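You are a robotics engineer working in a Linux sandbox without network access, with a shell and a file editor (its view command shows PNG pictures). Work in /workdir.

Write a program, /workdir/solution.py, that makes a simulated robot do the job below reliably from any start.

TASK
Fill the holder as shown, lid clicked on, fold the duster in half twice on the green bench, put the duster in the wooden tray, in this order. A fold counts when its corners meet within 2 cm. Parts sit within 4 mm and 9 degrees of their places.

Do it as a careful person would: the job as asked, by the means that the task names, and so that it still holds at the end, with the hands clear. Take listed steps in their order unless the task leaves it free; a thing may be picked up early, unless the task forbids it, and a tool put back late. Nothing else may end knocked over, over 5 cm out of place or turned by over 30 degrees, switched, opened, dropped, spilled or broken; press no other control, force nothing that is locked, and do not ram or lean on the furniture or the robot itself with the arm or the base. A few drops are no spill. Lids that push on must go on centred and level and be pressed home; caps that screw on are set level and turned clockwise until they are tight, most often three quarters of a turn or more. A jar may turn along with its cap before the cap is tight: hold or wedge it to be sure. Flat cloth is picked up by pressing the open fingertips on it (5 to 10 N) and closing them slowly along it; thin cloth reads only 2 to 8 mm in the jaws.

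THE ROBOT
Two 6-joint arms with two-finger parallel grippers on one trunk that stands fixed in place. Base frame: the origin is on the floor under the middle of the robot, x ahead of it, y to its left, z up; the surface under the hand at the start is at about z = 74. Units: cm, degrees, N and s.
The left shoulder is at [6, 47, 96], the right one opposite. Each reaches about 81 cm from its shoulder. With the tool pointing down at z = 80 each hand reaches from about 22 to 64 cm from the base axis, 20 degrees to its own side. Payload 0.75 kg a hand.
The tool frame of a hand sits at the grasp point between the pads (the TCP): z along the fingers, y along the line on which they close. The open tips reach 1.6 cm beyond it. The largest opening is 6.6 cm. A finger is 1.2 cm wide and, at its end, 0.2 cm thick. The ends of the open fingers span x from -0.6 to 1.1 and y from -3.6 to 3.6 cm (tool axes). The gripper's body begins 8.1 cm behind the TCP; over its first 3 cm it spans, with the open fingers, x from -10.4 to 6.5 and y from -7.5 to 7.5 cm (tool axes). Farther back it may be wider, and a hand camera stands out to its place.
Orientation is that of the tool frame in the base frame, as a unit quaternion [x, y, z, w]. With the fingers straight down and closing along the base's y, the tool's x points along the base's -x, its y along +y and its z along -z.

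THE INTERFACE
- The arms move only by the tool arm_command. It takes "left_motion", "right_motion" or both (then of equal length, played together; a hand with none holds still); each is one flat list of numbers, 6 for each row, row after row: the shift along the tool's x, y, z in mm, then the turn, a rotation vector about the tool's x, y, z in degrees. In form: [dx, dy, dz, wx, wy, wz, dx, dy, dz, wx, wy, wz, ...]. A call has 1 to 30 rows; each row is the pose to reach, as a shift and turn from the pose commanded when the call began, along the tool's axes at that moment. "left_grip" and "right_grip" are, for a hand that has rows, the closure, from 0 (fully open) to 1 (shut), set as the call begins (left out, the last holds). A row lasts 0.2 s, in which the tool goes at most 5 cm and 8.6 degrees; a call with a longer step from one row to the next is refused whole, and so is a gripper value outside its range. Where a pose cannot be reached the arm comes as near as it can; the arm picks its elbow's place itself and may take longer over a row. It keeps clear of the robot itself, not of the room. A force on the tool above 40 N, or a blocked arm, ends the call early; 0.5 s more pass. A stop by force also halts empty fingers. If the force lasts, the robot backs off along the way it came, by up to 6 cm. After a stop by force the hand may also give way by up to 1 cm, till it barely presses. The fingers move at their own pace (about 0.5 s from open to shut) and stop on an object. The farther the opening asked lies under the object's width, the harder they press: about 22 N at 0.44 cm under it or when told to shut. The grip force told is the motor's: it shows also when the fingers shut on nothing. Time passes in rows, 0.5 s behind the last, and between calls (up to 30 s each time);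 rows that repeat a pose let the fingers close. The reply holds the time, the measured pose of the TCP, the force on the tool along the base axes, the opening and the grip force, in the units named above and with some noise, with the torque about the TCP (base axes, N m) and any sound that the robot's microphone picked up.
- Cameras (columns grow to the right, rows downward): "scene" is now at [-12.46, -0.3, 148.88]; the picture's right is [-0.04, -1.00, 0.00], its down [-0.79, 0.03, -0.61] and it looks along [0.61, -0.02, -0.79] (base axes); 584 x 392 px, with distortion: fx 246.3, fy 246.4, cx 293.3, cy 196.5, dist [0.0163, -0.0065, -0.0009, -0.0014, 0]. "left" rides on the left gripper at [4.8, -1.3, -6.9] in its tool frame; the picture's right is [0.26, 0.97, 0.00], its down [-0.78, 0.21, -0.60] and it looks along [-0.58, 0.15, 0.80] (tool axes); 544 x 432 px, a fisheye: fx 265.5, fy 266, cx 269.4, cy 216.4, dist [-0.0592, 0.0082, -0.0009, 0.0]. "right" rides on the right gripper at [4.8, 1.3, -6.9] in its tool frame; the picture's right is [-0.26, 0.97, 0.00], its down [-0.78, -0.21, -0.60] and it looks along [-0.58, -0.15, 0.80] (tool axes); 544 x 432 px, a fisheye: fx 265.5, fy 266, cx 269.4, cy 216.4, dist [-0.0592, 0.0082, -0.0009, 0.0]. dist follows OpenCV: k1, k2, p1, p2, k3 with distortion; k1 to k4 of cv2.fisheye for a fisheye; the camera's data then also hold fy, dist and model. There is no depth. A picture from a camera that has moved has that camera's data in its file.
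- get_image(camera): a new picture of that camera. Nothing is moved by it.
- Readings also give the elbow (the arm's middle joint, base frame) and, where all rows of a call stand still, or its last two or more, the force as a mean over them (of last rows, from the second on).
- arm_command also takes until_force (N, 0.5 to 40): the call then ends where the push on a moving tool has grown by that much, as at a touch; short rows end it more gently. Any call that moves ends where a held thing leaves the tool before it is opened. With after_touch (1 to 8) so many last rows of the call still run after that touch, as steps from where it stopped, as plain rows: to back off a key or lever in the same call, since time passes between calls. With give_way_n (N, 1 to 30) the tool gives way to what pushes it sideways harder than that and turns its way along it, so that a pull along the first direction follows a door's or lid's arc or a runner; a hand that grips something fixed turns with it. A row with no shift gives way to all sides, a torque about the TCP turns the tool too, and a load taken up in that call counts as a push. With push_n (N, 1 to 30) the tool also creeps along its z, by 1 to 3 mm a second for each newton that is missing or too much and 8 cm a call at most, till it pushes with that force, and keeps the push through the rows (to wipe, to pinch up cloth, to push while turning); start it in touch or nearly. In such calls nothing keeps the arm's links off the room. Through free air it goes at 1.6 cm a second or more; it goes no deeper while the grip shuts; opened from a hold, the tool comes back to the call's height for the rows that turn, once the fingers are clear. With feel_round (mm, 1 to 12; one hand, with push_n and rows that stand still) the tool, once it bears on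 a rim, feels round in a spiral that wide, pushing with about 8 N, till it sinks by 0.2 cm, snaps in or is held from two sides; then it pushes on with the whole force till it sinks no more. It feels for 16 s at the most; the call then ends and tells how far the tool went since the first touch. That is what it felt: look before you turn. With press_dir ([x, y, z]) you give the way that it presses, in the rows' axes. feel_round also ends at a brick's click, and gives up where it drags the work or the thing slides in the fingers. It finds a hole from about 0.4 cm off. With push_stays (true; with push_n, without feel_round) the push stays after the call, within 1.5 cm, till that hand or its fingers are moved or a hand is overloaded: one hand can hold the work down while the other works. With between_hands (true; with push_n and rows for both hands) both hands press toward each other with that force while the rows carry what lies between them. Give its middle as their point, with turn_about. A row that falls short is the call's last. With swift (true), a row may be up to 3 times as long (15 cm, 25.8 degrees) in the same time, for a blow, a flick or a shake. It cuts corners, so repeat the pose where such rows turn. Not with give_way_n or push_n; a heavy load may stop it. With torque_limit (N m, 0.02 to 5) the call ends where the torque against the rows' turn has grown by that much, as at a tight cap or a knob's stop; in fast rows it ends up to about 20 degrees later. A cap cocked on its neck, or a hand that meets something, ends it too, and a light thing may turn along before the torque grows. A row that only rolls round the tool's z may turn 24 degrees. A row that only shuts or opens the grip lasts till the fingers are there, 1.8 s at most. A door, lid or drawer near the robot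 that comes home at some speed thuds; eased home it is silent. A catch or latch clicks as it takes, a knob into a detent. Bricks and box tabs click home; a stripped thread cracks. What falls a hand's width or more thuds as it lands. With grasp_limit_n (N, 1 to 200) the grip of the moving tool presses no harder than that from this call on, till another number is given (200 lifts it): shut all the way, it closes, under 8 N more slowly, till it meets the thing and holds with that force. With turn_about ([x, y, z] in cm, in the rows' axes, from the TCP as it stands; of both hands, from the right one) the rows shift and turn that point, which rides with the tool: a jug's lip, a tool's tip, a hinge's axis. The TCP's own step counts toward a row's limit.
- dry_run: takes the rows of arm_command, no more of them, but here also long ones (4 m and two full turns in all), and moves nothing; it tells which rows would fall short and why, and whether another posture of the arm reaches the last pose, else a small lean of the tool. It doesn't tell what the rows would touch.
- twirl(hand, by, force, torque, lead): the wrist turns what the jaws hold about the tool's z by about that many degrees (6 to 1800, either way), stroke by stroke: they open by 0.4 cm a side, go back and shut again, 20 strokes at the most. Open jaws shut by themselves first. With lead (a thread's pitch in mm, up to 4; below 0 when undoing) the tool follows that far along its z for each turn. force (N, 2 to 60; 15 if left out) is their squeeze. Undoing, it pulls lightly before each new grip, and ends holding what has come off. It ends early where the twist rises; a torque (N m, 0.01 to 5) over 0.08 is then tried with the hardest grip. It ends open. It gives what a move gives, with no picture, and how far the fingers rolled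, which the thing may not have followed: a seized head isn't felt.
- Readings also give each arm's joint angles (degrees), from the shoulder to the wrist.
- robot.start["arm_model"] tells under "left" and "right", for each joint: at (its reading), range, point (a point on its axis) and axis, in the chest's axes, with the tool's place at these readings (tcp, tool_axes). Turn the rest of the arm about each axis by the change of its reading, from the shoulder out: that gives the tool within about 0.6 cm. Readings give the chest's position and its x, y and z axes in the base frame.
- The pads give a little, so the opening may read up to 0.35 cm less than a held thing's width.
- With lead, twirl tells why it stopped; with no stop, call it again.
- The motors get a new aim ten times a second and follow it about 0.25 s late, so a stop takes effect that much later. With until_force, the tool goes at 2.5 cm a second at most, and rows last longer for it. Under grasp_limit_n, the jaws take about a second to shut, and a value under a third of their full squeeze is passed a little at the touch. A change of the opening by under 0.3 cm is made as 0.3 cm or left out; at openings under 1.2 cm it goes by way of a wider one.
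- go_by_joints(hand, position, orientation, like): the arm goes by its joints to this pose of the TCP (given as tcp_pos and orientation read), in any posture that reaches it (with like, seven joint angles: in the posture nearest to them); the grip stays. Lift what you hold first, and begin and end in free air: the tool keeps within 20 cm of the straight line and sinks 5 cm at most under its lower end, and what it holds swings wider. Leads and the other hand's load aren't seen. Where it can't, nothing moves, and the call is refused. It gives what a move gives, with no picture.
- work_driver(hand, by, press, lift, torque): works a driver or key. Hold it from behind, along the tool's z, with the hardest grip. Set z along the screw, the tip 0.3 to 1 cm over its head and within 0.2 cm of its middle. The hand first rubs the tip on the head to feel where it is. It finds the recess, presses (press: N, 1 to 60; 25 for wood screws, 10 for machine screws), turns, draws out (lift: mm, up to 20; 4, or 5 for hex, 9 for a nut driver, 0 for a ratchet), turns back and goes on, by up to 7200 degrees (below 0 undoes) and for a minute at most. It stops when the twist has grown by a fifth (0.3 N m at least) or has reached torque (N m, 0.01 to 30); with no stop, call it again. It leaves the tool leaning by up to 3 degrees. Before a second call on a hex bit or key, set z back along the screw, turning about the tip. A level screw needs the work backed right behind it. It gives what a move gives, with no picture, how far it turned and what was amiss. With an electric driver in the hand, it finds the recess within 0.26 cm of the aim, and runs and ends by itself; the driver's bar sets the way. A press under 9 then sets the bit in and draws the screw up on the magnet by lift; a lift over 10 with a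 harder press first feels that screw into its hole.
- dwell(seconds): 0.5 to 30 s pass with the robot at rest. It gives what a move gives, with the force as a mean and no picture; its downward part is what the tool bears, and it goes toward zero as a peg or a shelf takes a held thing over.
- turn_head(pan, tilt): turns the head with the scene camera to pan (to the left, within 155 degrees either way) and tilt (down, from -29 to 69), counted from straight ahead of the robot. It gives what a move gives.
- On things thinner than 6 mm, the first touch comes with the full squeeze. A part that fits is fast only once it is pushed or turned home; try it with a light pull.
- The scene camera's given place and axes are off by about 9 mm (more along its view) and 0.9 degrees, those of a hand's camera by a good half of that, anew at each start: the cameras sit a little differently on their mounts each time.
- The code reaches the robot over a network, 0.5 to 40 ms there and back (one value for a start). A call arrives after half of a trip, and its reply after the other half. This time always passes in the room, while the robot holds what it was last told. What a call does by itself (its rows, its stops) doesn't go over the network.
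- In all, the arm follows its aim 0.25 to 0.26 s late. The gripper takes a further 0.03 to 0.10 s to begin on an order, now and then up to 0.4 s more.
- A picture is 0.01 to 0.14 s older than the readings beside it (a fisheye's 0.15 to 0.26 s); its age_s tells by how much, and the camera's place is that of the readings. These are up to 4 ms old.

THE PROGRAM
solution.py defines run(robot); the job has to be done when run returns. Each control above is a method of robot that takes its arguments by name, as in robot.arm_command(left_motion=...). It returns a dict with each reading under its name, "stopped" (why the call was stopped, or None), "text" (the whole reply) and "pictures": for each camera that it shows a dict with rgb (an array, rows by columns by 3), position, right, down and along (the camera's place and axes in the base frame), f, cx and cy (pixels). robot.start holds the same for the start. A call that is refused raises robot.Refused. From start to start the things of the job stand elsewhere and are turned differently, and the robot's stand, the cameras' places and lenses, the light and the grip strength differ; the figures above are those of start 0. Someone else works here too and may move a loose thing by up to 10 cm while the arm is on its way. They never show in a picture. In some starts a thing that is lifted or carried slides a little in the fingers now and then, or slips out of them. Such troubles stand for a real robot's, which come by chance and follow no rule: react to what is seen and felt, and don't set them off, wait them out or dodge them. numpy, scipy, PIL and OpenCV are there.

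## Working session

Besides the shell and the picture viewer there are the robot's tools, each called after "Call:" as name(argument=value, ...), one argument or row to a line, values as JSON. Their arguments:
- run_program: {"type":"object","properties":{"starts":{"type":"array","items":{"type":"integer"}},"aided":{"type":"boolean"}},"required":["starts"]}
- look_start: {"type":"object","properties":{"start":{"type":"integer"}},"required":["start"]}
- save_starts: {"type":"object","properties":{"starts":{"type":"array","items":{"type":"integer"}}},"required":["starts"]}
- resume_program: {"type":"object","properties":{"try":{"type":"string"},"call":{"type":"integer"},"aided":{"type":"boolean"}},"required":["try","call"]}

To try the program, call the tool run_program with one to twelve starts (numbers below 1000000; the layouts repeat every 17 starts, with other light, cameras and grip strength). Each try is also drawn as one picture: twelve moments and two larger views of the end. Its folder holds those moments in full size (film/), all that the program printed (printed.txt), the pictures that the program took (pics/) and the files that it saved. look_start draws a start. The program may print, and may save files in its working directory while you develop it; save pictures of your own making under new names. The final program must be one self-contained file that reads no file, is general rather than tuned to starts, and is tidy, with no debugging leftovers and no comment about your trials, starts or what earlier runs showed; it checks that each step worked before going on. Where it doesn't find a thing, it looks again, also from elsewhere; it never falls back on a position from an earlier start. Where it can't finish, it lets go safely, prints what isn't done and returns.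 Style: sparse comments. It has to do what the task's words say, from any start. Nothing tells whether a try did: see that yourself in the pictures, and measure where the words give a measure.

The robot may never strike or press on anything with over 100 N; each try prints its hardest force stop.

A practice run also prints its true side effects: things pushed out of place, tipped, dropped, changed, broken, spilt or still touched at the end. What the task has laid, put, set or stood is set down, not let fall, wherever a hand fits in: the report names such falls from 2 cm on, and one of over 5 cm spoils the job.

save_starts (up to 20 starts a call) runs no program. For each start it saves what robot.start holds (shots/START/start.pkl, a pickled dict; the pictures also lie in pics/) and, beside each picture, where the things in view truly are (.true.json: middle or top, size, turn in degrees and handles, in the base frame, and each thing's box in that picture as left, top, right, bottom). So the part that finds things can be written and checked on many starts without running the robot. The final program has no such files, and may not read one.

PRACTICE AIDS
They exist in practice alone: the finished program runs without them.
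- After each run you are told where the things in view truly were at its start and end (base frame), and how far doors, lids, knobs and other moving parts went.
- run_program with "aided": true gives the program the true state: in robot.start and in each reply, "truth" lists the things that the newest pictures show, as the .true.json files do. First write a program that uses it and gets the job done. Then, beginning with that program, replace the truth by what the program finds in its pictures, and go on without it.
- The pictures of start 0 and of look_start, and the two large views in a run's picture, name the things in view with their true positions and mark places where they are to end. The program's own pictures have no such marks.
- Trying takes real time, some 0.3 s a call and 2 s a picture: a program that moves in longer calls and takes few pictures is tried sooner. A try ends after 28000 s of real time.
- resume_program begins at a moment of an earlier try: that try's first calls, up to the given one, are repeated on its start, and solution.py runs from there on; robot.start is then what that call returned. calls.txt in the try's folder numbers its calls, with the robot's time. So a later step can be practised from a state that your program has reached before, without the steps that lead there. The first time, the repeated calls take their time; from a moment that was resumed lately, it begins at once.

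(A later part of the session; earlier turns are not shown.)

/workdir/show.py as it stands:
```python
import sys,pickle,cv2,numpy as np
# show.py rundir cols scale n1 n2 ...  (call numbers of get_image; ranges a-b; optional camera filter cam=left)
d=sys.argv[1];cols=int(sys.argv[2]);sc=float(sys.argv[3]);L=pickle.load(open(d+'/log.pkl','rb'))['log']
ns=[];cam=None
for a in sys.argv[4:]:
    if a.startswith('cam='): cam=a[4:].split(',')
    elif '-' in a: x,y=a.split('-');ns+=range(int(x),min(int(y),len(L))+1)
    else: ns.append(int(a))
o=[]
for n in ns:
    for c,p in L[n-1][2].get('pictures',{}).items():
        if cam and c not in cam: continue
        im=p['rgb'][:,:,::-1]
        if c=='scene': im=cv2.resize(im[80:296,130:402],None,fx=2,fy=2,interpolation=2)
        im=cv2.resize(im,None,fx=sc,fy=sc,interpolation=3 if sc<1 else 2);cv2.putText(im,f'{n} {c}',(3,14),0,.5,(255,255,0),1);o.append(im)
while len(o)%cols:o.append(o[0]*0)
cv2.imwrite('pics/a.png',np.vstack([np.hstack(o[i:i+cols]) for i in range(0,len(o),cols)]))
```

```bash
cd /workdir; for f in $(grep -lc "laid" runs/*/debug.txt | sort -t/ -k2 -n); do n=$(grep -c " laid" $f); [ $n -ge 2 ] && echo $f $n; done | tail -20; ls src/x*.py src/y*.py; head -40 src/x12.py src/x13.py src/y3.py
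```

```text
runs/102_start8/debug.txt 2
runs/102_start9/debug.txt 2
runs/106_start0/debug.txt 5
runs/106_start13/debug.txt 5
runs/106_start14/debug.txt 5
runs/106_start34/debug.txt 5
runs/106_start37/debug.txt 5
runs/106_start4/debug.txt 5
runs/106_start42/debug.txt 5
runs/106_start9/debug.txt 5
runs/131_start0/debug.txt 8
runs/131_start12/debug.txt 8
runs/131_start13/debug.txt 8
runs/131_start3/debug.txt 8
runs/131_start34/debug.txt 8
runs/131_start38/debug.txt 8
runs/131_start4/debug.txt 8
runs/131_start42/debug.txt 8
runs/131_start8/debug.txt 2
runs/131_start9/debug.txt 8
src/x.py
src/x1.py
src/x10.py
src/x11.py
src/x12.py
src/x13.py
src/x14.py
src/x15.py
src/x16.py
src/x2.py
src/x3.py
src/x4.py
src/x5.py
src/x6.py
src/x7.py
src/x8.py
src/x9.py
src/x_.py
src/y1.py
src/y2.py
src/y3.py
src/y4.py
src/y5.py
src/y6.py
==> src/x12.py <==

def exp(f):
    cell, rig = f.cell, f.rig; L, R = f.arms
    f.brink = 25; cell.look(); SNAP(f, 'start', ())
    tools = {a: a.pose for a in f.arms}
    crease = crease_between(*(t(FINGERTIP) for t in tools.values()))
    hands = {a: crease.inverse() @ t for a, t in tools.items()}
    def lean(h, ang): return Pose(h(FINGERTIP), turn([ang, 0, 0])) @ Pose(-h(FINGERTIP)) @ h
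    for z in (6, 12, 17):
        f.carry(hands, [crease.shifted(z * UP)]); SNAP(f, 'hanging z%d' % z, ('right',))
    top = standing(30, -8, 0, BENCH + 21)
    f.carry(hands, [crease.shifted(18 * UP - 3 * AHEAD).toward(top, s) for s in (0.25, 0.5, 0.75, 1)]); SNAP(f, 'hanging', ('right', 'scene'))
    for ang in ARGS:
        try: f.carry({L: hands[L], R: lean(hands[R], ang)}, [top]); SNAP(f, 'hanging', ('right', 'scene'))
        except NoWay: print('noway', ang)

==> src/x13.py <==

def reachy(f, arm, frame, tool, want):
    for angle in sorted(np.arange(-50, 51, 2.5), key=lambda a: abs(a - want)):
        for lean in (0, 5, 10, 15, 20):
            pose = frame @ Pose(R=turn([0, angle, 0])) @ tool
            pose = Pose(pose(FINGERTIP), turn(-lean * LEFT)) @ Pose(-pose(FINGERTIP)) @ pose
            if arm.spans([pose]) and arm.posture(pose) is not None: return pose, angle, lean
    raise Trouble('no reach %s %s' % (arm.side, frame.p))

def exp(f):
    cell, rig = f.cell, f.rig; L, R = f.arms
    f.brink = 25; cell.look(); SNAP(f, 'start', ())
    tools = {a: a.pose for a in f.arms}
    crease = crease_between(*(t(FINGERTIP) for t in tools.values()))
    hands = {a: crease.inverse() @ t for a, t in tools.items()}
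    print('crease', crease.p)
    for d, z, tilt in ARGS:
        frame = crease @ Pose((d, 0, z))
        got = {a: reachy(f, a, frame, hands[a], tilt) for a in f.arms}
        rig.together({a: [g[0]] for a, g in got.items()}, step=1.2)
        cell.look(); cell.look(R); C = np.array(cell.robot.truth['duster']['own_corners'])
        print((d, z), [g[1:] for g in got.values()], 'x', C[[0, 3, 2, 1], 0], 'y', C[[0, 3, 2, 1], 1], 'z', C[[0, 3, 2, 1], 2] - 74)
    rig.grip(f.arms, 3.3); rig.together({a: [a.pose.shifted(4 * UP)] for a in f.arms}); f.withdraw(); f.survey()

==> src/y3.py <==

_fold = Folder.fold
def fold(self, edges, landing, hands, layered):
    if not layered: return _fold(self, edges, landing, hands, layered)
    crease, hands = self.pinch(edges, hands, layered)
    up, down = self.stations(crease, landing)
    self.carry(hands, up[1:])
    SNAP(self, "hanging", ("left", "right", "scene"))
    base = np.outer([0.3, 0.7, 1, 1, 1], (25, 15)) if self.has_gap() else np.linspace((45, 45), (25, 15), len(down))
    fade = (1, 1, 0.6, 0.25, 0)
    for i, c in enumerate(V['cycles']):
        H = {a: hands[a].shifted(s * c.get('spread', 0) / 2 * LEFT) for a, s in zip(self.arms, (1, -1))}
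        D = [d @ Pose((0, c.get('side', 0) * k, 0), turn([0, 0, c.get('yaw', 0) * k]) @ turn([c.get('roll', 0) * min(1, k + 0.3), 0, 0])) for d, k in zip(down, fade)]
        try:
            if c.get('shake'):
                self.carry(H, up[-1:])
                m = {}
                for a in self.arms:
                    v = np.array(c['shake']) @ a.pose.R * 10
                    m[a.side + '_motion'] = [float(x) for x in [*v, 0, 0, 0, *-v, 0, 0, 0] * 5 + [0] * 18]
                self.rig.call('arm_command', **m)
            self.carry(H, D[:1], base[:1]); self.carry(H, D[1:], base[1:])
            SNAP(self, "laid %s" % str(c).replace(' ', '').replace("'", ''), ("left",) if i else ("left", "right"))
        except NoWay as e: print('NOWAY', c)
        if i < len(V['cycles']) - 1:
            self.carry(hands, down[-2::-1] + up[-1:], np.r_[base[-2::-1], [[0, 0]]])
    self.rig.grip(self.arms, 3.3)
    self.carry(hands, [down[-1] @ Pose((1, 0, 4))])
    self.withdraw(); self.survey()
    c = self.outline.corners
    for arm, pose in ((self.left, fingertips(c[0] + (0.5, 0, 3), downward(-60, 35))), (self.left, fingertips(c[0] + (1, 0, 6), downward(-45, 0)))):
        try:
            self.rig.grip(arm, OPEN); self.cell.travel(arm, pose, floor=82); SNAP(self, 'view', (arm.side,))
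        except Trouble as e: print('noview', e)
    raise Trouble('end')
Folder.fold = fold
```

```bash
cd /workdir; for d in runs/131_start{0,3,4,9,12,13,34,38,42}; do echo $d; grep -E " laid|hanging.*ALL" $d/debug.txt | sed 's/^[0-9]* //; s/c3 [-0-9.]* [-0-9.]* //; s/ z .*ALL/ ALL/' | cut -c1-90; done
```

```text
runs/131_start0
hanging x -0.9 -6.8 -4.5 y -1.9 7.7 8.0 ALL 13.4 w 0.23 0.21
laid {} x 0.6 8.9 7.6 y -1.1 9.2 9.1 ALL 13.2
laid {side:3} x 0.2 8.6 7.3 y -0.4 11.3 11.4 ALL 14.4
laid {roll:10} x 0.4 8.8 7.6 y -1.5 11.0 11.2 ALL 15.1
laid {yaw:15} x 0.8 8.6 7.4 y -1.7 11.1 11.4 ALL 14.9
laid {spread:-2} x 0.4 9.1 7.8 y -0.8 11.1 11.5 ALL 14.7
laid {shake:(0,1.5,0)} x 0.2 8.7 7.2 y -0.5 11.4 11.5 ALL 14.6
laid {spread:1.2} x 0.6 8.4 7.0 y -0.9 11.1 11.1 ALL 14.3
laid {} x 0.5 9.5 8.0 y -1.4 9.4 9.6 ALL 14.1
runs/131_start3
hanging x 0.1 -2.7 -1.8 y 0.1 3.1 2.7 ALL 4.4 w 0.2 0.16
laid {} x 1.6 1.5 0 y 1.2 3.8 3.7 ALL 4.1
laid {side:3} x 1.5 1.9 0.2 y 0.7 3.1 3.2 ALL 3.6
laid {roll:10} x 1.3 1.6 -0.1 y 1.1 3.2 3.3 ALL 3.6
laid {yaw:15} x 0.9 1.4 -0.3 y 0.5 3.2 3.1 ALL 3.5
laid {spread:-2} x 0.5 0.8 0 y 0.4 3.6 2.9 ALL 4.3
laid {shake:(0,1.5,0)} x 1.0 1.8 0 y 0.8 3.7 3.5 ALL 4.1
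laid {spread:1.2} x 1.1 1.4 -0.3 y 0.3 3.5 3.7 ALL 3.8
laid {} x 0.8 1.8 0 y 0.2 3.3 3.4 ALL 3.8
runs/131_start4
hanging x 0.7 -1.9 -1.9 y 0.4 -1.4 -1.1 ALL 3.2 w 0.35 0.19
laid {} x 0.6 0.3 -0.2 y 1.0 0 0.3 ALL 1.2
laid {side:3} x 0.6 0.3 -0.2 y 1.3 0.1 0.5 ALL 1.4
laid {roll:10} x 0.7 0.5 -0.2 y 1.3 0.1 0.3 ALL 1.5
laid {yaw:15} x 0.8 0.5 -0.3 y 1.5 0.3 0.5 ALL 1.7
laid {spread:-2} x 1.1 0.6 -0.3 y 2.2 0.3 0.3 ALL 2.5
laid {shake:(0,1.5,0)} x 1.0 0.8 -0.1 y 1.8 0.7 0.8 ALL 2.1
laid {spread:1.2} x 0.9 0.8 -0.2 y 1.6 0.7 0.8 ALL 1.8
laid {} x 0.9 0.7 -0.2 y 1.7 0.8 0.9 ALL 1.9
runs/131_start9
hanging x -4.2 -4.9 -5.5 y 19.1 17.6 0.6 ALL 19.7 w 0.18 0.18
laid {} c0 3.6 23.8 c1-2 5.9 17.4 c2 -2.1 5.5
laid {side:3} c0 4.0 25.3 c1-2 5.6 18.4 c2 -1.6 5.8
laid {roll:10} c0 4.4 27.6 c1-2 6.8 20.4 c2 -2.5 5.9
laid {yaw:15} c0 1.3 23.4 c1-2 6.2 21.0 c2 -5.3 1.3
laid {spread:-2} c0 5.2 25.9 c1-2 8.1 18.3 c2 -3.0 6.4
laid {shake:(0,1.5,0)} c0 5.2 26.3 c1-2 7.1 17.7 c2 -2.1 7.2
laid {spread:1.2} c0 3.8 27.9 c1-2 6.6 18.6 c2 -3.1 7.7
laid {} c0 4.3 27.8 c1-2 6.8 18.6 c2 -2.8 7.6
runs/131_start12
hanging x 0 -1.2 -1.0 y 0.6 -0.5 -1.2 ALL 2.1 w 0.35 0.19
laid {} x 0.9 0.3 -0.7 y 1.4 0.8 -0.2 ALL 2.3
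laid {side:3} x 1.2 0.7 -0.6 y 1.8 1.0 -0.2 ALL 2.7
laid {roll:10} x 1.8 0.7 -0.5 y 2.5 1.0 -0.1 ALL 3.5
laid {yaw:15} x 1.2 1.1 -0.5 y 2.0 1.4 -0.1 ALL 2.7
laid {spread:-2} x 2.6 1.8 -0.1 y 3.2 1.8 0.1 ALL 4.1
laid {shake:(0,1.5,0)} x 1.8 1.7 -0.1 y 2.6 1.8 -0.1 ALL 3.3
laid {spread:1.2} x 2.1 2.5 -0.1 y 2.6 2.1 0 ALL 3.4
laid {} x 2.1 2.6 -0.1 y 2.5 2.2 -0.1 ALL 3.5
runs/131_start13
hanging x -0.2 -1.7 -1.1 y 1.1 0.2 -0.2 ALL 2.0 w 0.26 0.17
laid {} x 0.7 0.9 0.1 y 1.4 0.4 0.2 ALL 1.6
laid {side:3} x 0.7 0.9 0.1 y 1.6 0.4 0 ALL 1.7
laid {roll:10} x 0.8 0.9 0.1 y 1.7 0.3 0.2 ALL 1.9
laid {yaw:15} x 0.7 0.8 0 y 1.9 0.9 0.6 ALL 2.0
laid {spread:-2} x 1.3 1.1 0 y 2.4 1.1 0.6 ALL 2.7
laid {shake:(0,1.5,0)} x 0.4 0.9 -0.1 y 1.6 1.7 1.5 ALL 1.9
laid {spread:1.2} x 0.2 0.5 -0.3 y 1.4 1.9 1.9 ALL 2.0
laid {} x 0.2 0.5 -0.3 y 1.4 2.0 1.9 ALL 2.1
runs/131_start34
hanging x 0.3 -1.3 0.1 y 0.3 0.1 2.0 ALL 2.4 w 0.19 0.19
laid {} x -0.1 -0.7 -0.4 y 0.3 0.9 2.6 ALL 2.6
laid {side:3} x 0 -0.5 -0.3 y 0.9 0.2 2.0 ALL 2.0
laid {roll:10} x 0 -0.4 -0.3 y 0.8 0 1.8 ALL 1.9
laid {yaw:15} x 0 -0.8 -0.6 y 0.8 0.7 2.6 ALL 2.7
laid {spread:-2} x 0.1 -0.4 -0.1 y 0.7 0.4 2.1 ALL 2.1
laid {shake:(0,1.5,0)} x 0 -0.5 -0.3 y 1.1 0.5 2.2 ALL 2.2
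laid {spread:1.2} x -0.2 -0.6 -0.3 y 0.4 0.6 2.4 ALL 2.4
laid {} x -0.1 -0.4 -0.3 y 0.7 0.9 2.7 ALL 2.7
runs/131_start38
hanging x 0 -2.3 -0.9 y 0.4 -0.8 -1.1 ALL 2.7 w 0.26 0.19
laid {} x 0.5 0.7 -0.1 y 0.9 0.3 -0.2 ALL 1.3
laid {side:3} x 0.5 0.6 -0.2 y 1.1 -0.3 -0.8 ALL 2.0
laid {roll:10} x 0.8 0.8 0 y 2.1 1.1 0.9 ALL 2.2
laid {yaw:15} x 0.9 0.7 -0.2 y 2.6 1.3 0.9 ALL 2.8
laid {spread:-2} x 1.0 1.1 -0.1 y 2.4 1.5 1.4 ALL 2.6
laid {shake:(0,1.5,0)} x 0.8 0.8 -0.2 y 2.3 0.8 0.4 ALL 2.4
laid {spread:1.2} x 0.7 0.8 -0.3 y 1.8 0.7 0.4 ALL 1.9
laid {} x 0.6 0.7 -0.3 y 2.0 0.8 0.4 ALL 2.1
runs/131_start42
hanging x 1.1 -2.1 -1.6 y 1.2 0.1 -0.6 ALL 3.4 w 0.28 0.18
laid {} x 0.6 0.7 -0.3 y 1.6 0.3 -0.4 ALL 2.2
laid {side:3} x 0.5 0.7 -0.3 y 1.4 0.1 -0.4 ALL 2.0
laid {roll:10} x 0.6 0.6 -0.3 y 1.4 -0.1 -0.4 ALL 2.0
laid {yaw:15} x 0.6 0.5 -0.3 y 1.7 -0.1 -0.4 ALL 2.3
laid {spread:-2} x 0 -1.2 -1.3 y 1.6 0.2 -0.1 ALL 2.3
laid {shake:(0,1.5,0)} x 0.7 0.6 -0.5 y 1.8 0 -0.3 ALL 2.4
laid {spread:1.2} x 0.2 0.4 -0.5 y 1.3 1.2 1.3 ALL 1.4
laid {} x 0.3 0.6 -0.5 y 1.9 1.3 1.5 ALL 1.9
```

```bash
cd /workdir; python t90.py 145; tail -22 runs/145_start9/debug.txt; grep -n "pinched" runs/145_start{9,4}/debug.txt; python show.py runs/145_start9 4 0.6 50-90
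```

```text
145_0   f1  0.0  0.0 |  0.8  0.7 band 1.7 heel 0.30/1 pin  0.3  0.2  0.7  0.7 L 30.6 w 0.83 0.65 | H 0.6 -2.5 -2.5 y 0.5 -1.4 -0.9 z 0.5 0.5 -0.1  | 0.6 0.1 -0.3 y 0.9 1.1 1.2 ALL 1.2
145_3   f1 -0.5 -0.3 |  0.8  0.8 band 1.4 heel 0.50/1 pin -0.2 -0.3  0.9  0.5 L 30.1 w 0.26 0.20 | H 0.3 -2.4 -2.1 y 0.4 -0.1 -0.4 z 0.1 0.9 0  | 0.2 -0.2 -0.9 y 0.8 0.5 -0.1 ALL 1.4
145_4   f1 -0.3 -0.1 |  0.7  0.6 band 1.5 heel 0.25/1 pin  0.1  0.2  1.1  0.8 L 28.7 w 0.41 0.19 | H 0.1 -4.7 -4.1 y 0.7 -3.9 -2.9 z -0.2 -0.3 -0.9  | 0.1 -0.8 -1.1 y 1.1 -3.2 -2.4 ALL 4.4
145_8   f1 -0.3 -0.1 |  0.7  0.6 band 1.5 heel 0.30/1 pin  0.0  0.5  1.0  0.3 L 30.0 w 0.30 0.33 | H 0.8 -1.7 -1.8 y 0.7 -0.9 0 z 0.2 0.5 0  | 0.3 0 -0.2 y 1.0 0.7 1.4 ALL 1.4
145_12  f1 -0.4 -0.3 |  0.8  0.7 band 1.4 heel 0.45/1 pin -0.1  0.0  0.9  0.6 L 30.2 w 0.76 0.16 | H 0.1 -1.5 -1.5 y 0.6 -0.3 -0.5 z 0.4 0.8 -0.1  | 1.2 -0.1 -0.7 y 1.3 0 -0.3 ALL 2.5
145_34  f1 -0.4  0.0 |  0.7  0.6 band 1.6 heel 0.45/1 pin -0.2  1.2  0.6  0.3 L 30.2 w 0.25 0.18 | H 0 -2.3 -1.1 y 0.7 -1.0 -0.1  | 0.3 0.1 -0.2 y 1.3 -0.9 0 ALL 2.2
145_38  f1 -0.3  0.0 |  0.7  0.6 band 1.6 heel 0.45/3 pin  0.1  0.0  0.7  1.2 L 29.8 w 0.19 0.19 | H 0.1 -1.9 -1.7 y -0.3 -1.8 0.1  | 0.1 -0.2 -0.1 y 0.4 -1.4 0.3 ALL 1.8
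145_42  f1 -0.4 -0.1 |  0.8  0.7 band 1.5 heel 0.30/2 pin  0.4  1.0  0.8  0.4 L 30.1 w 0.35 0.21 | H 0.4 -1.9 -1.9 y 0.6 -1.7 -0.9  | 0.5 0 -0.2 y 1.2 -0.6 -0.1 ALL 1.9
27 pinched c3 57.3 14.5 c0 -29.9 -1.7 c1-2 -30.2 -1.9 c2 2.9 -34.1 w 0.0 0.22
  AGAIN ['left'] 0.0 0.22
   bear 0 [-0.09  0.19  0.23] tilt -0.13 F [ 0.98 -0.44  6.81]
35 pinched c3 53.1 15.1 c0 -25.4 -2.1 c1-2 -30.2 -3.0 c2 7.1 -33.5 w 0.2 0.22
39 hanging c3 21.2 12.0 c0 0.4 -1.3 c1-2 -2.7 -1.7 c2 -0.5 -32.8 w 0.2 0.22
  tray 1.0
51 outline area 643 ext 18.9 33.6 c3 34.4 13.0 c0 -8.4 -2.4 c1-2 0.5 -2.6 c2 -4.9 -33.9
plan [0. 0. 0.] [29.8 -8.  74. ] [(4, 15), (4, 0)]
  rim [29.05 -6.64 73.42] ends 2 -1.21
  rim [45.89 -4.43 73.94] ends 2 -0.11
  band [0.03 0.02] [0. 0.]
  band [0.17 0.15] [0. 0.]
   bear 1 [-0.07 -0.03  0.76] tilt -0.1 F [-0.09  0.44  5.74]
  heel [-0.71 -0.69] [-0.71 -0.69] 0.08
   bear 0 [-0.09 -0.13  0.25] tilt -0.11 F [0.99 0.49 9.79]
77 pinched c3 35.0 12.5 c0 -9.4 -4.1 c1-2 0.1 -2.5 c2 -6.6 -31.0 w 0.2 0.68
  lifted 0.07 [ 0.01  0.11 -1.24]
82 hanging c3 27.4 -15.1 c0 -6.0 14.2 c1-2 -3.9 18.3 c2 -3.6 -1.8 w 0.2 0.18
  tray 1.0
96 outline area 412 ext 20.8 19.9 c3 32.1 -15.0 c0 -3.7 14.6 c1-2 9.2 19.7 c2 -12.4 -2.9
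TROUBLE the duster lies rumpled
time 267.67
runs/145_start9/debug.txt:9:19 pinched c3 57.6 14.8 c0 -30 -1.4 c1-2 -29.8 -1.5 c2 2.3 -34.3 w 0.62 0.22
runs/145_start9/debug.txt:13:27 pinched c3 57.3 14.5 c0 -29.9 -1.7 c1-2 -30.2 -1.9 c2 2.9 -34.1 w 0.0 0.22
runs/145_start9/debug.txt:16:35 pinched c3 53.1 15.1 c0 -25.4 -2.1 c1-2 -30.2 -3.0 c2 7.1 -33.5 w 0.2 0.22
runs/145_start9/debug.txt:28:77 pinched c3 35.0 12.5 c0 -9.4 -4.1 c1-2 0.1 -2.5 c2 -6.6 -31.0 w 0.2 0.68
runs/145_start4/debug.txt:9:22 pinched c3 58.4 11.0 c0 -29.5 1.4 c1-2 -29.9 1.3 c2 -0.7 -34.3 w 0.22 0.22
runs/145_start4/debug.txt:21:61 pinched c3 29.4 9.3 c0 0.1 1.1 c1-2 0.2 0.8 c2 0.1 -28.7 w 0.41 0.19
```

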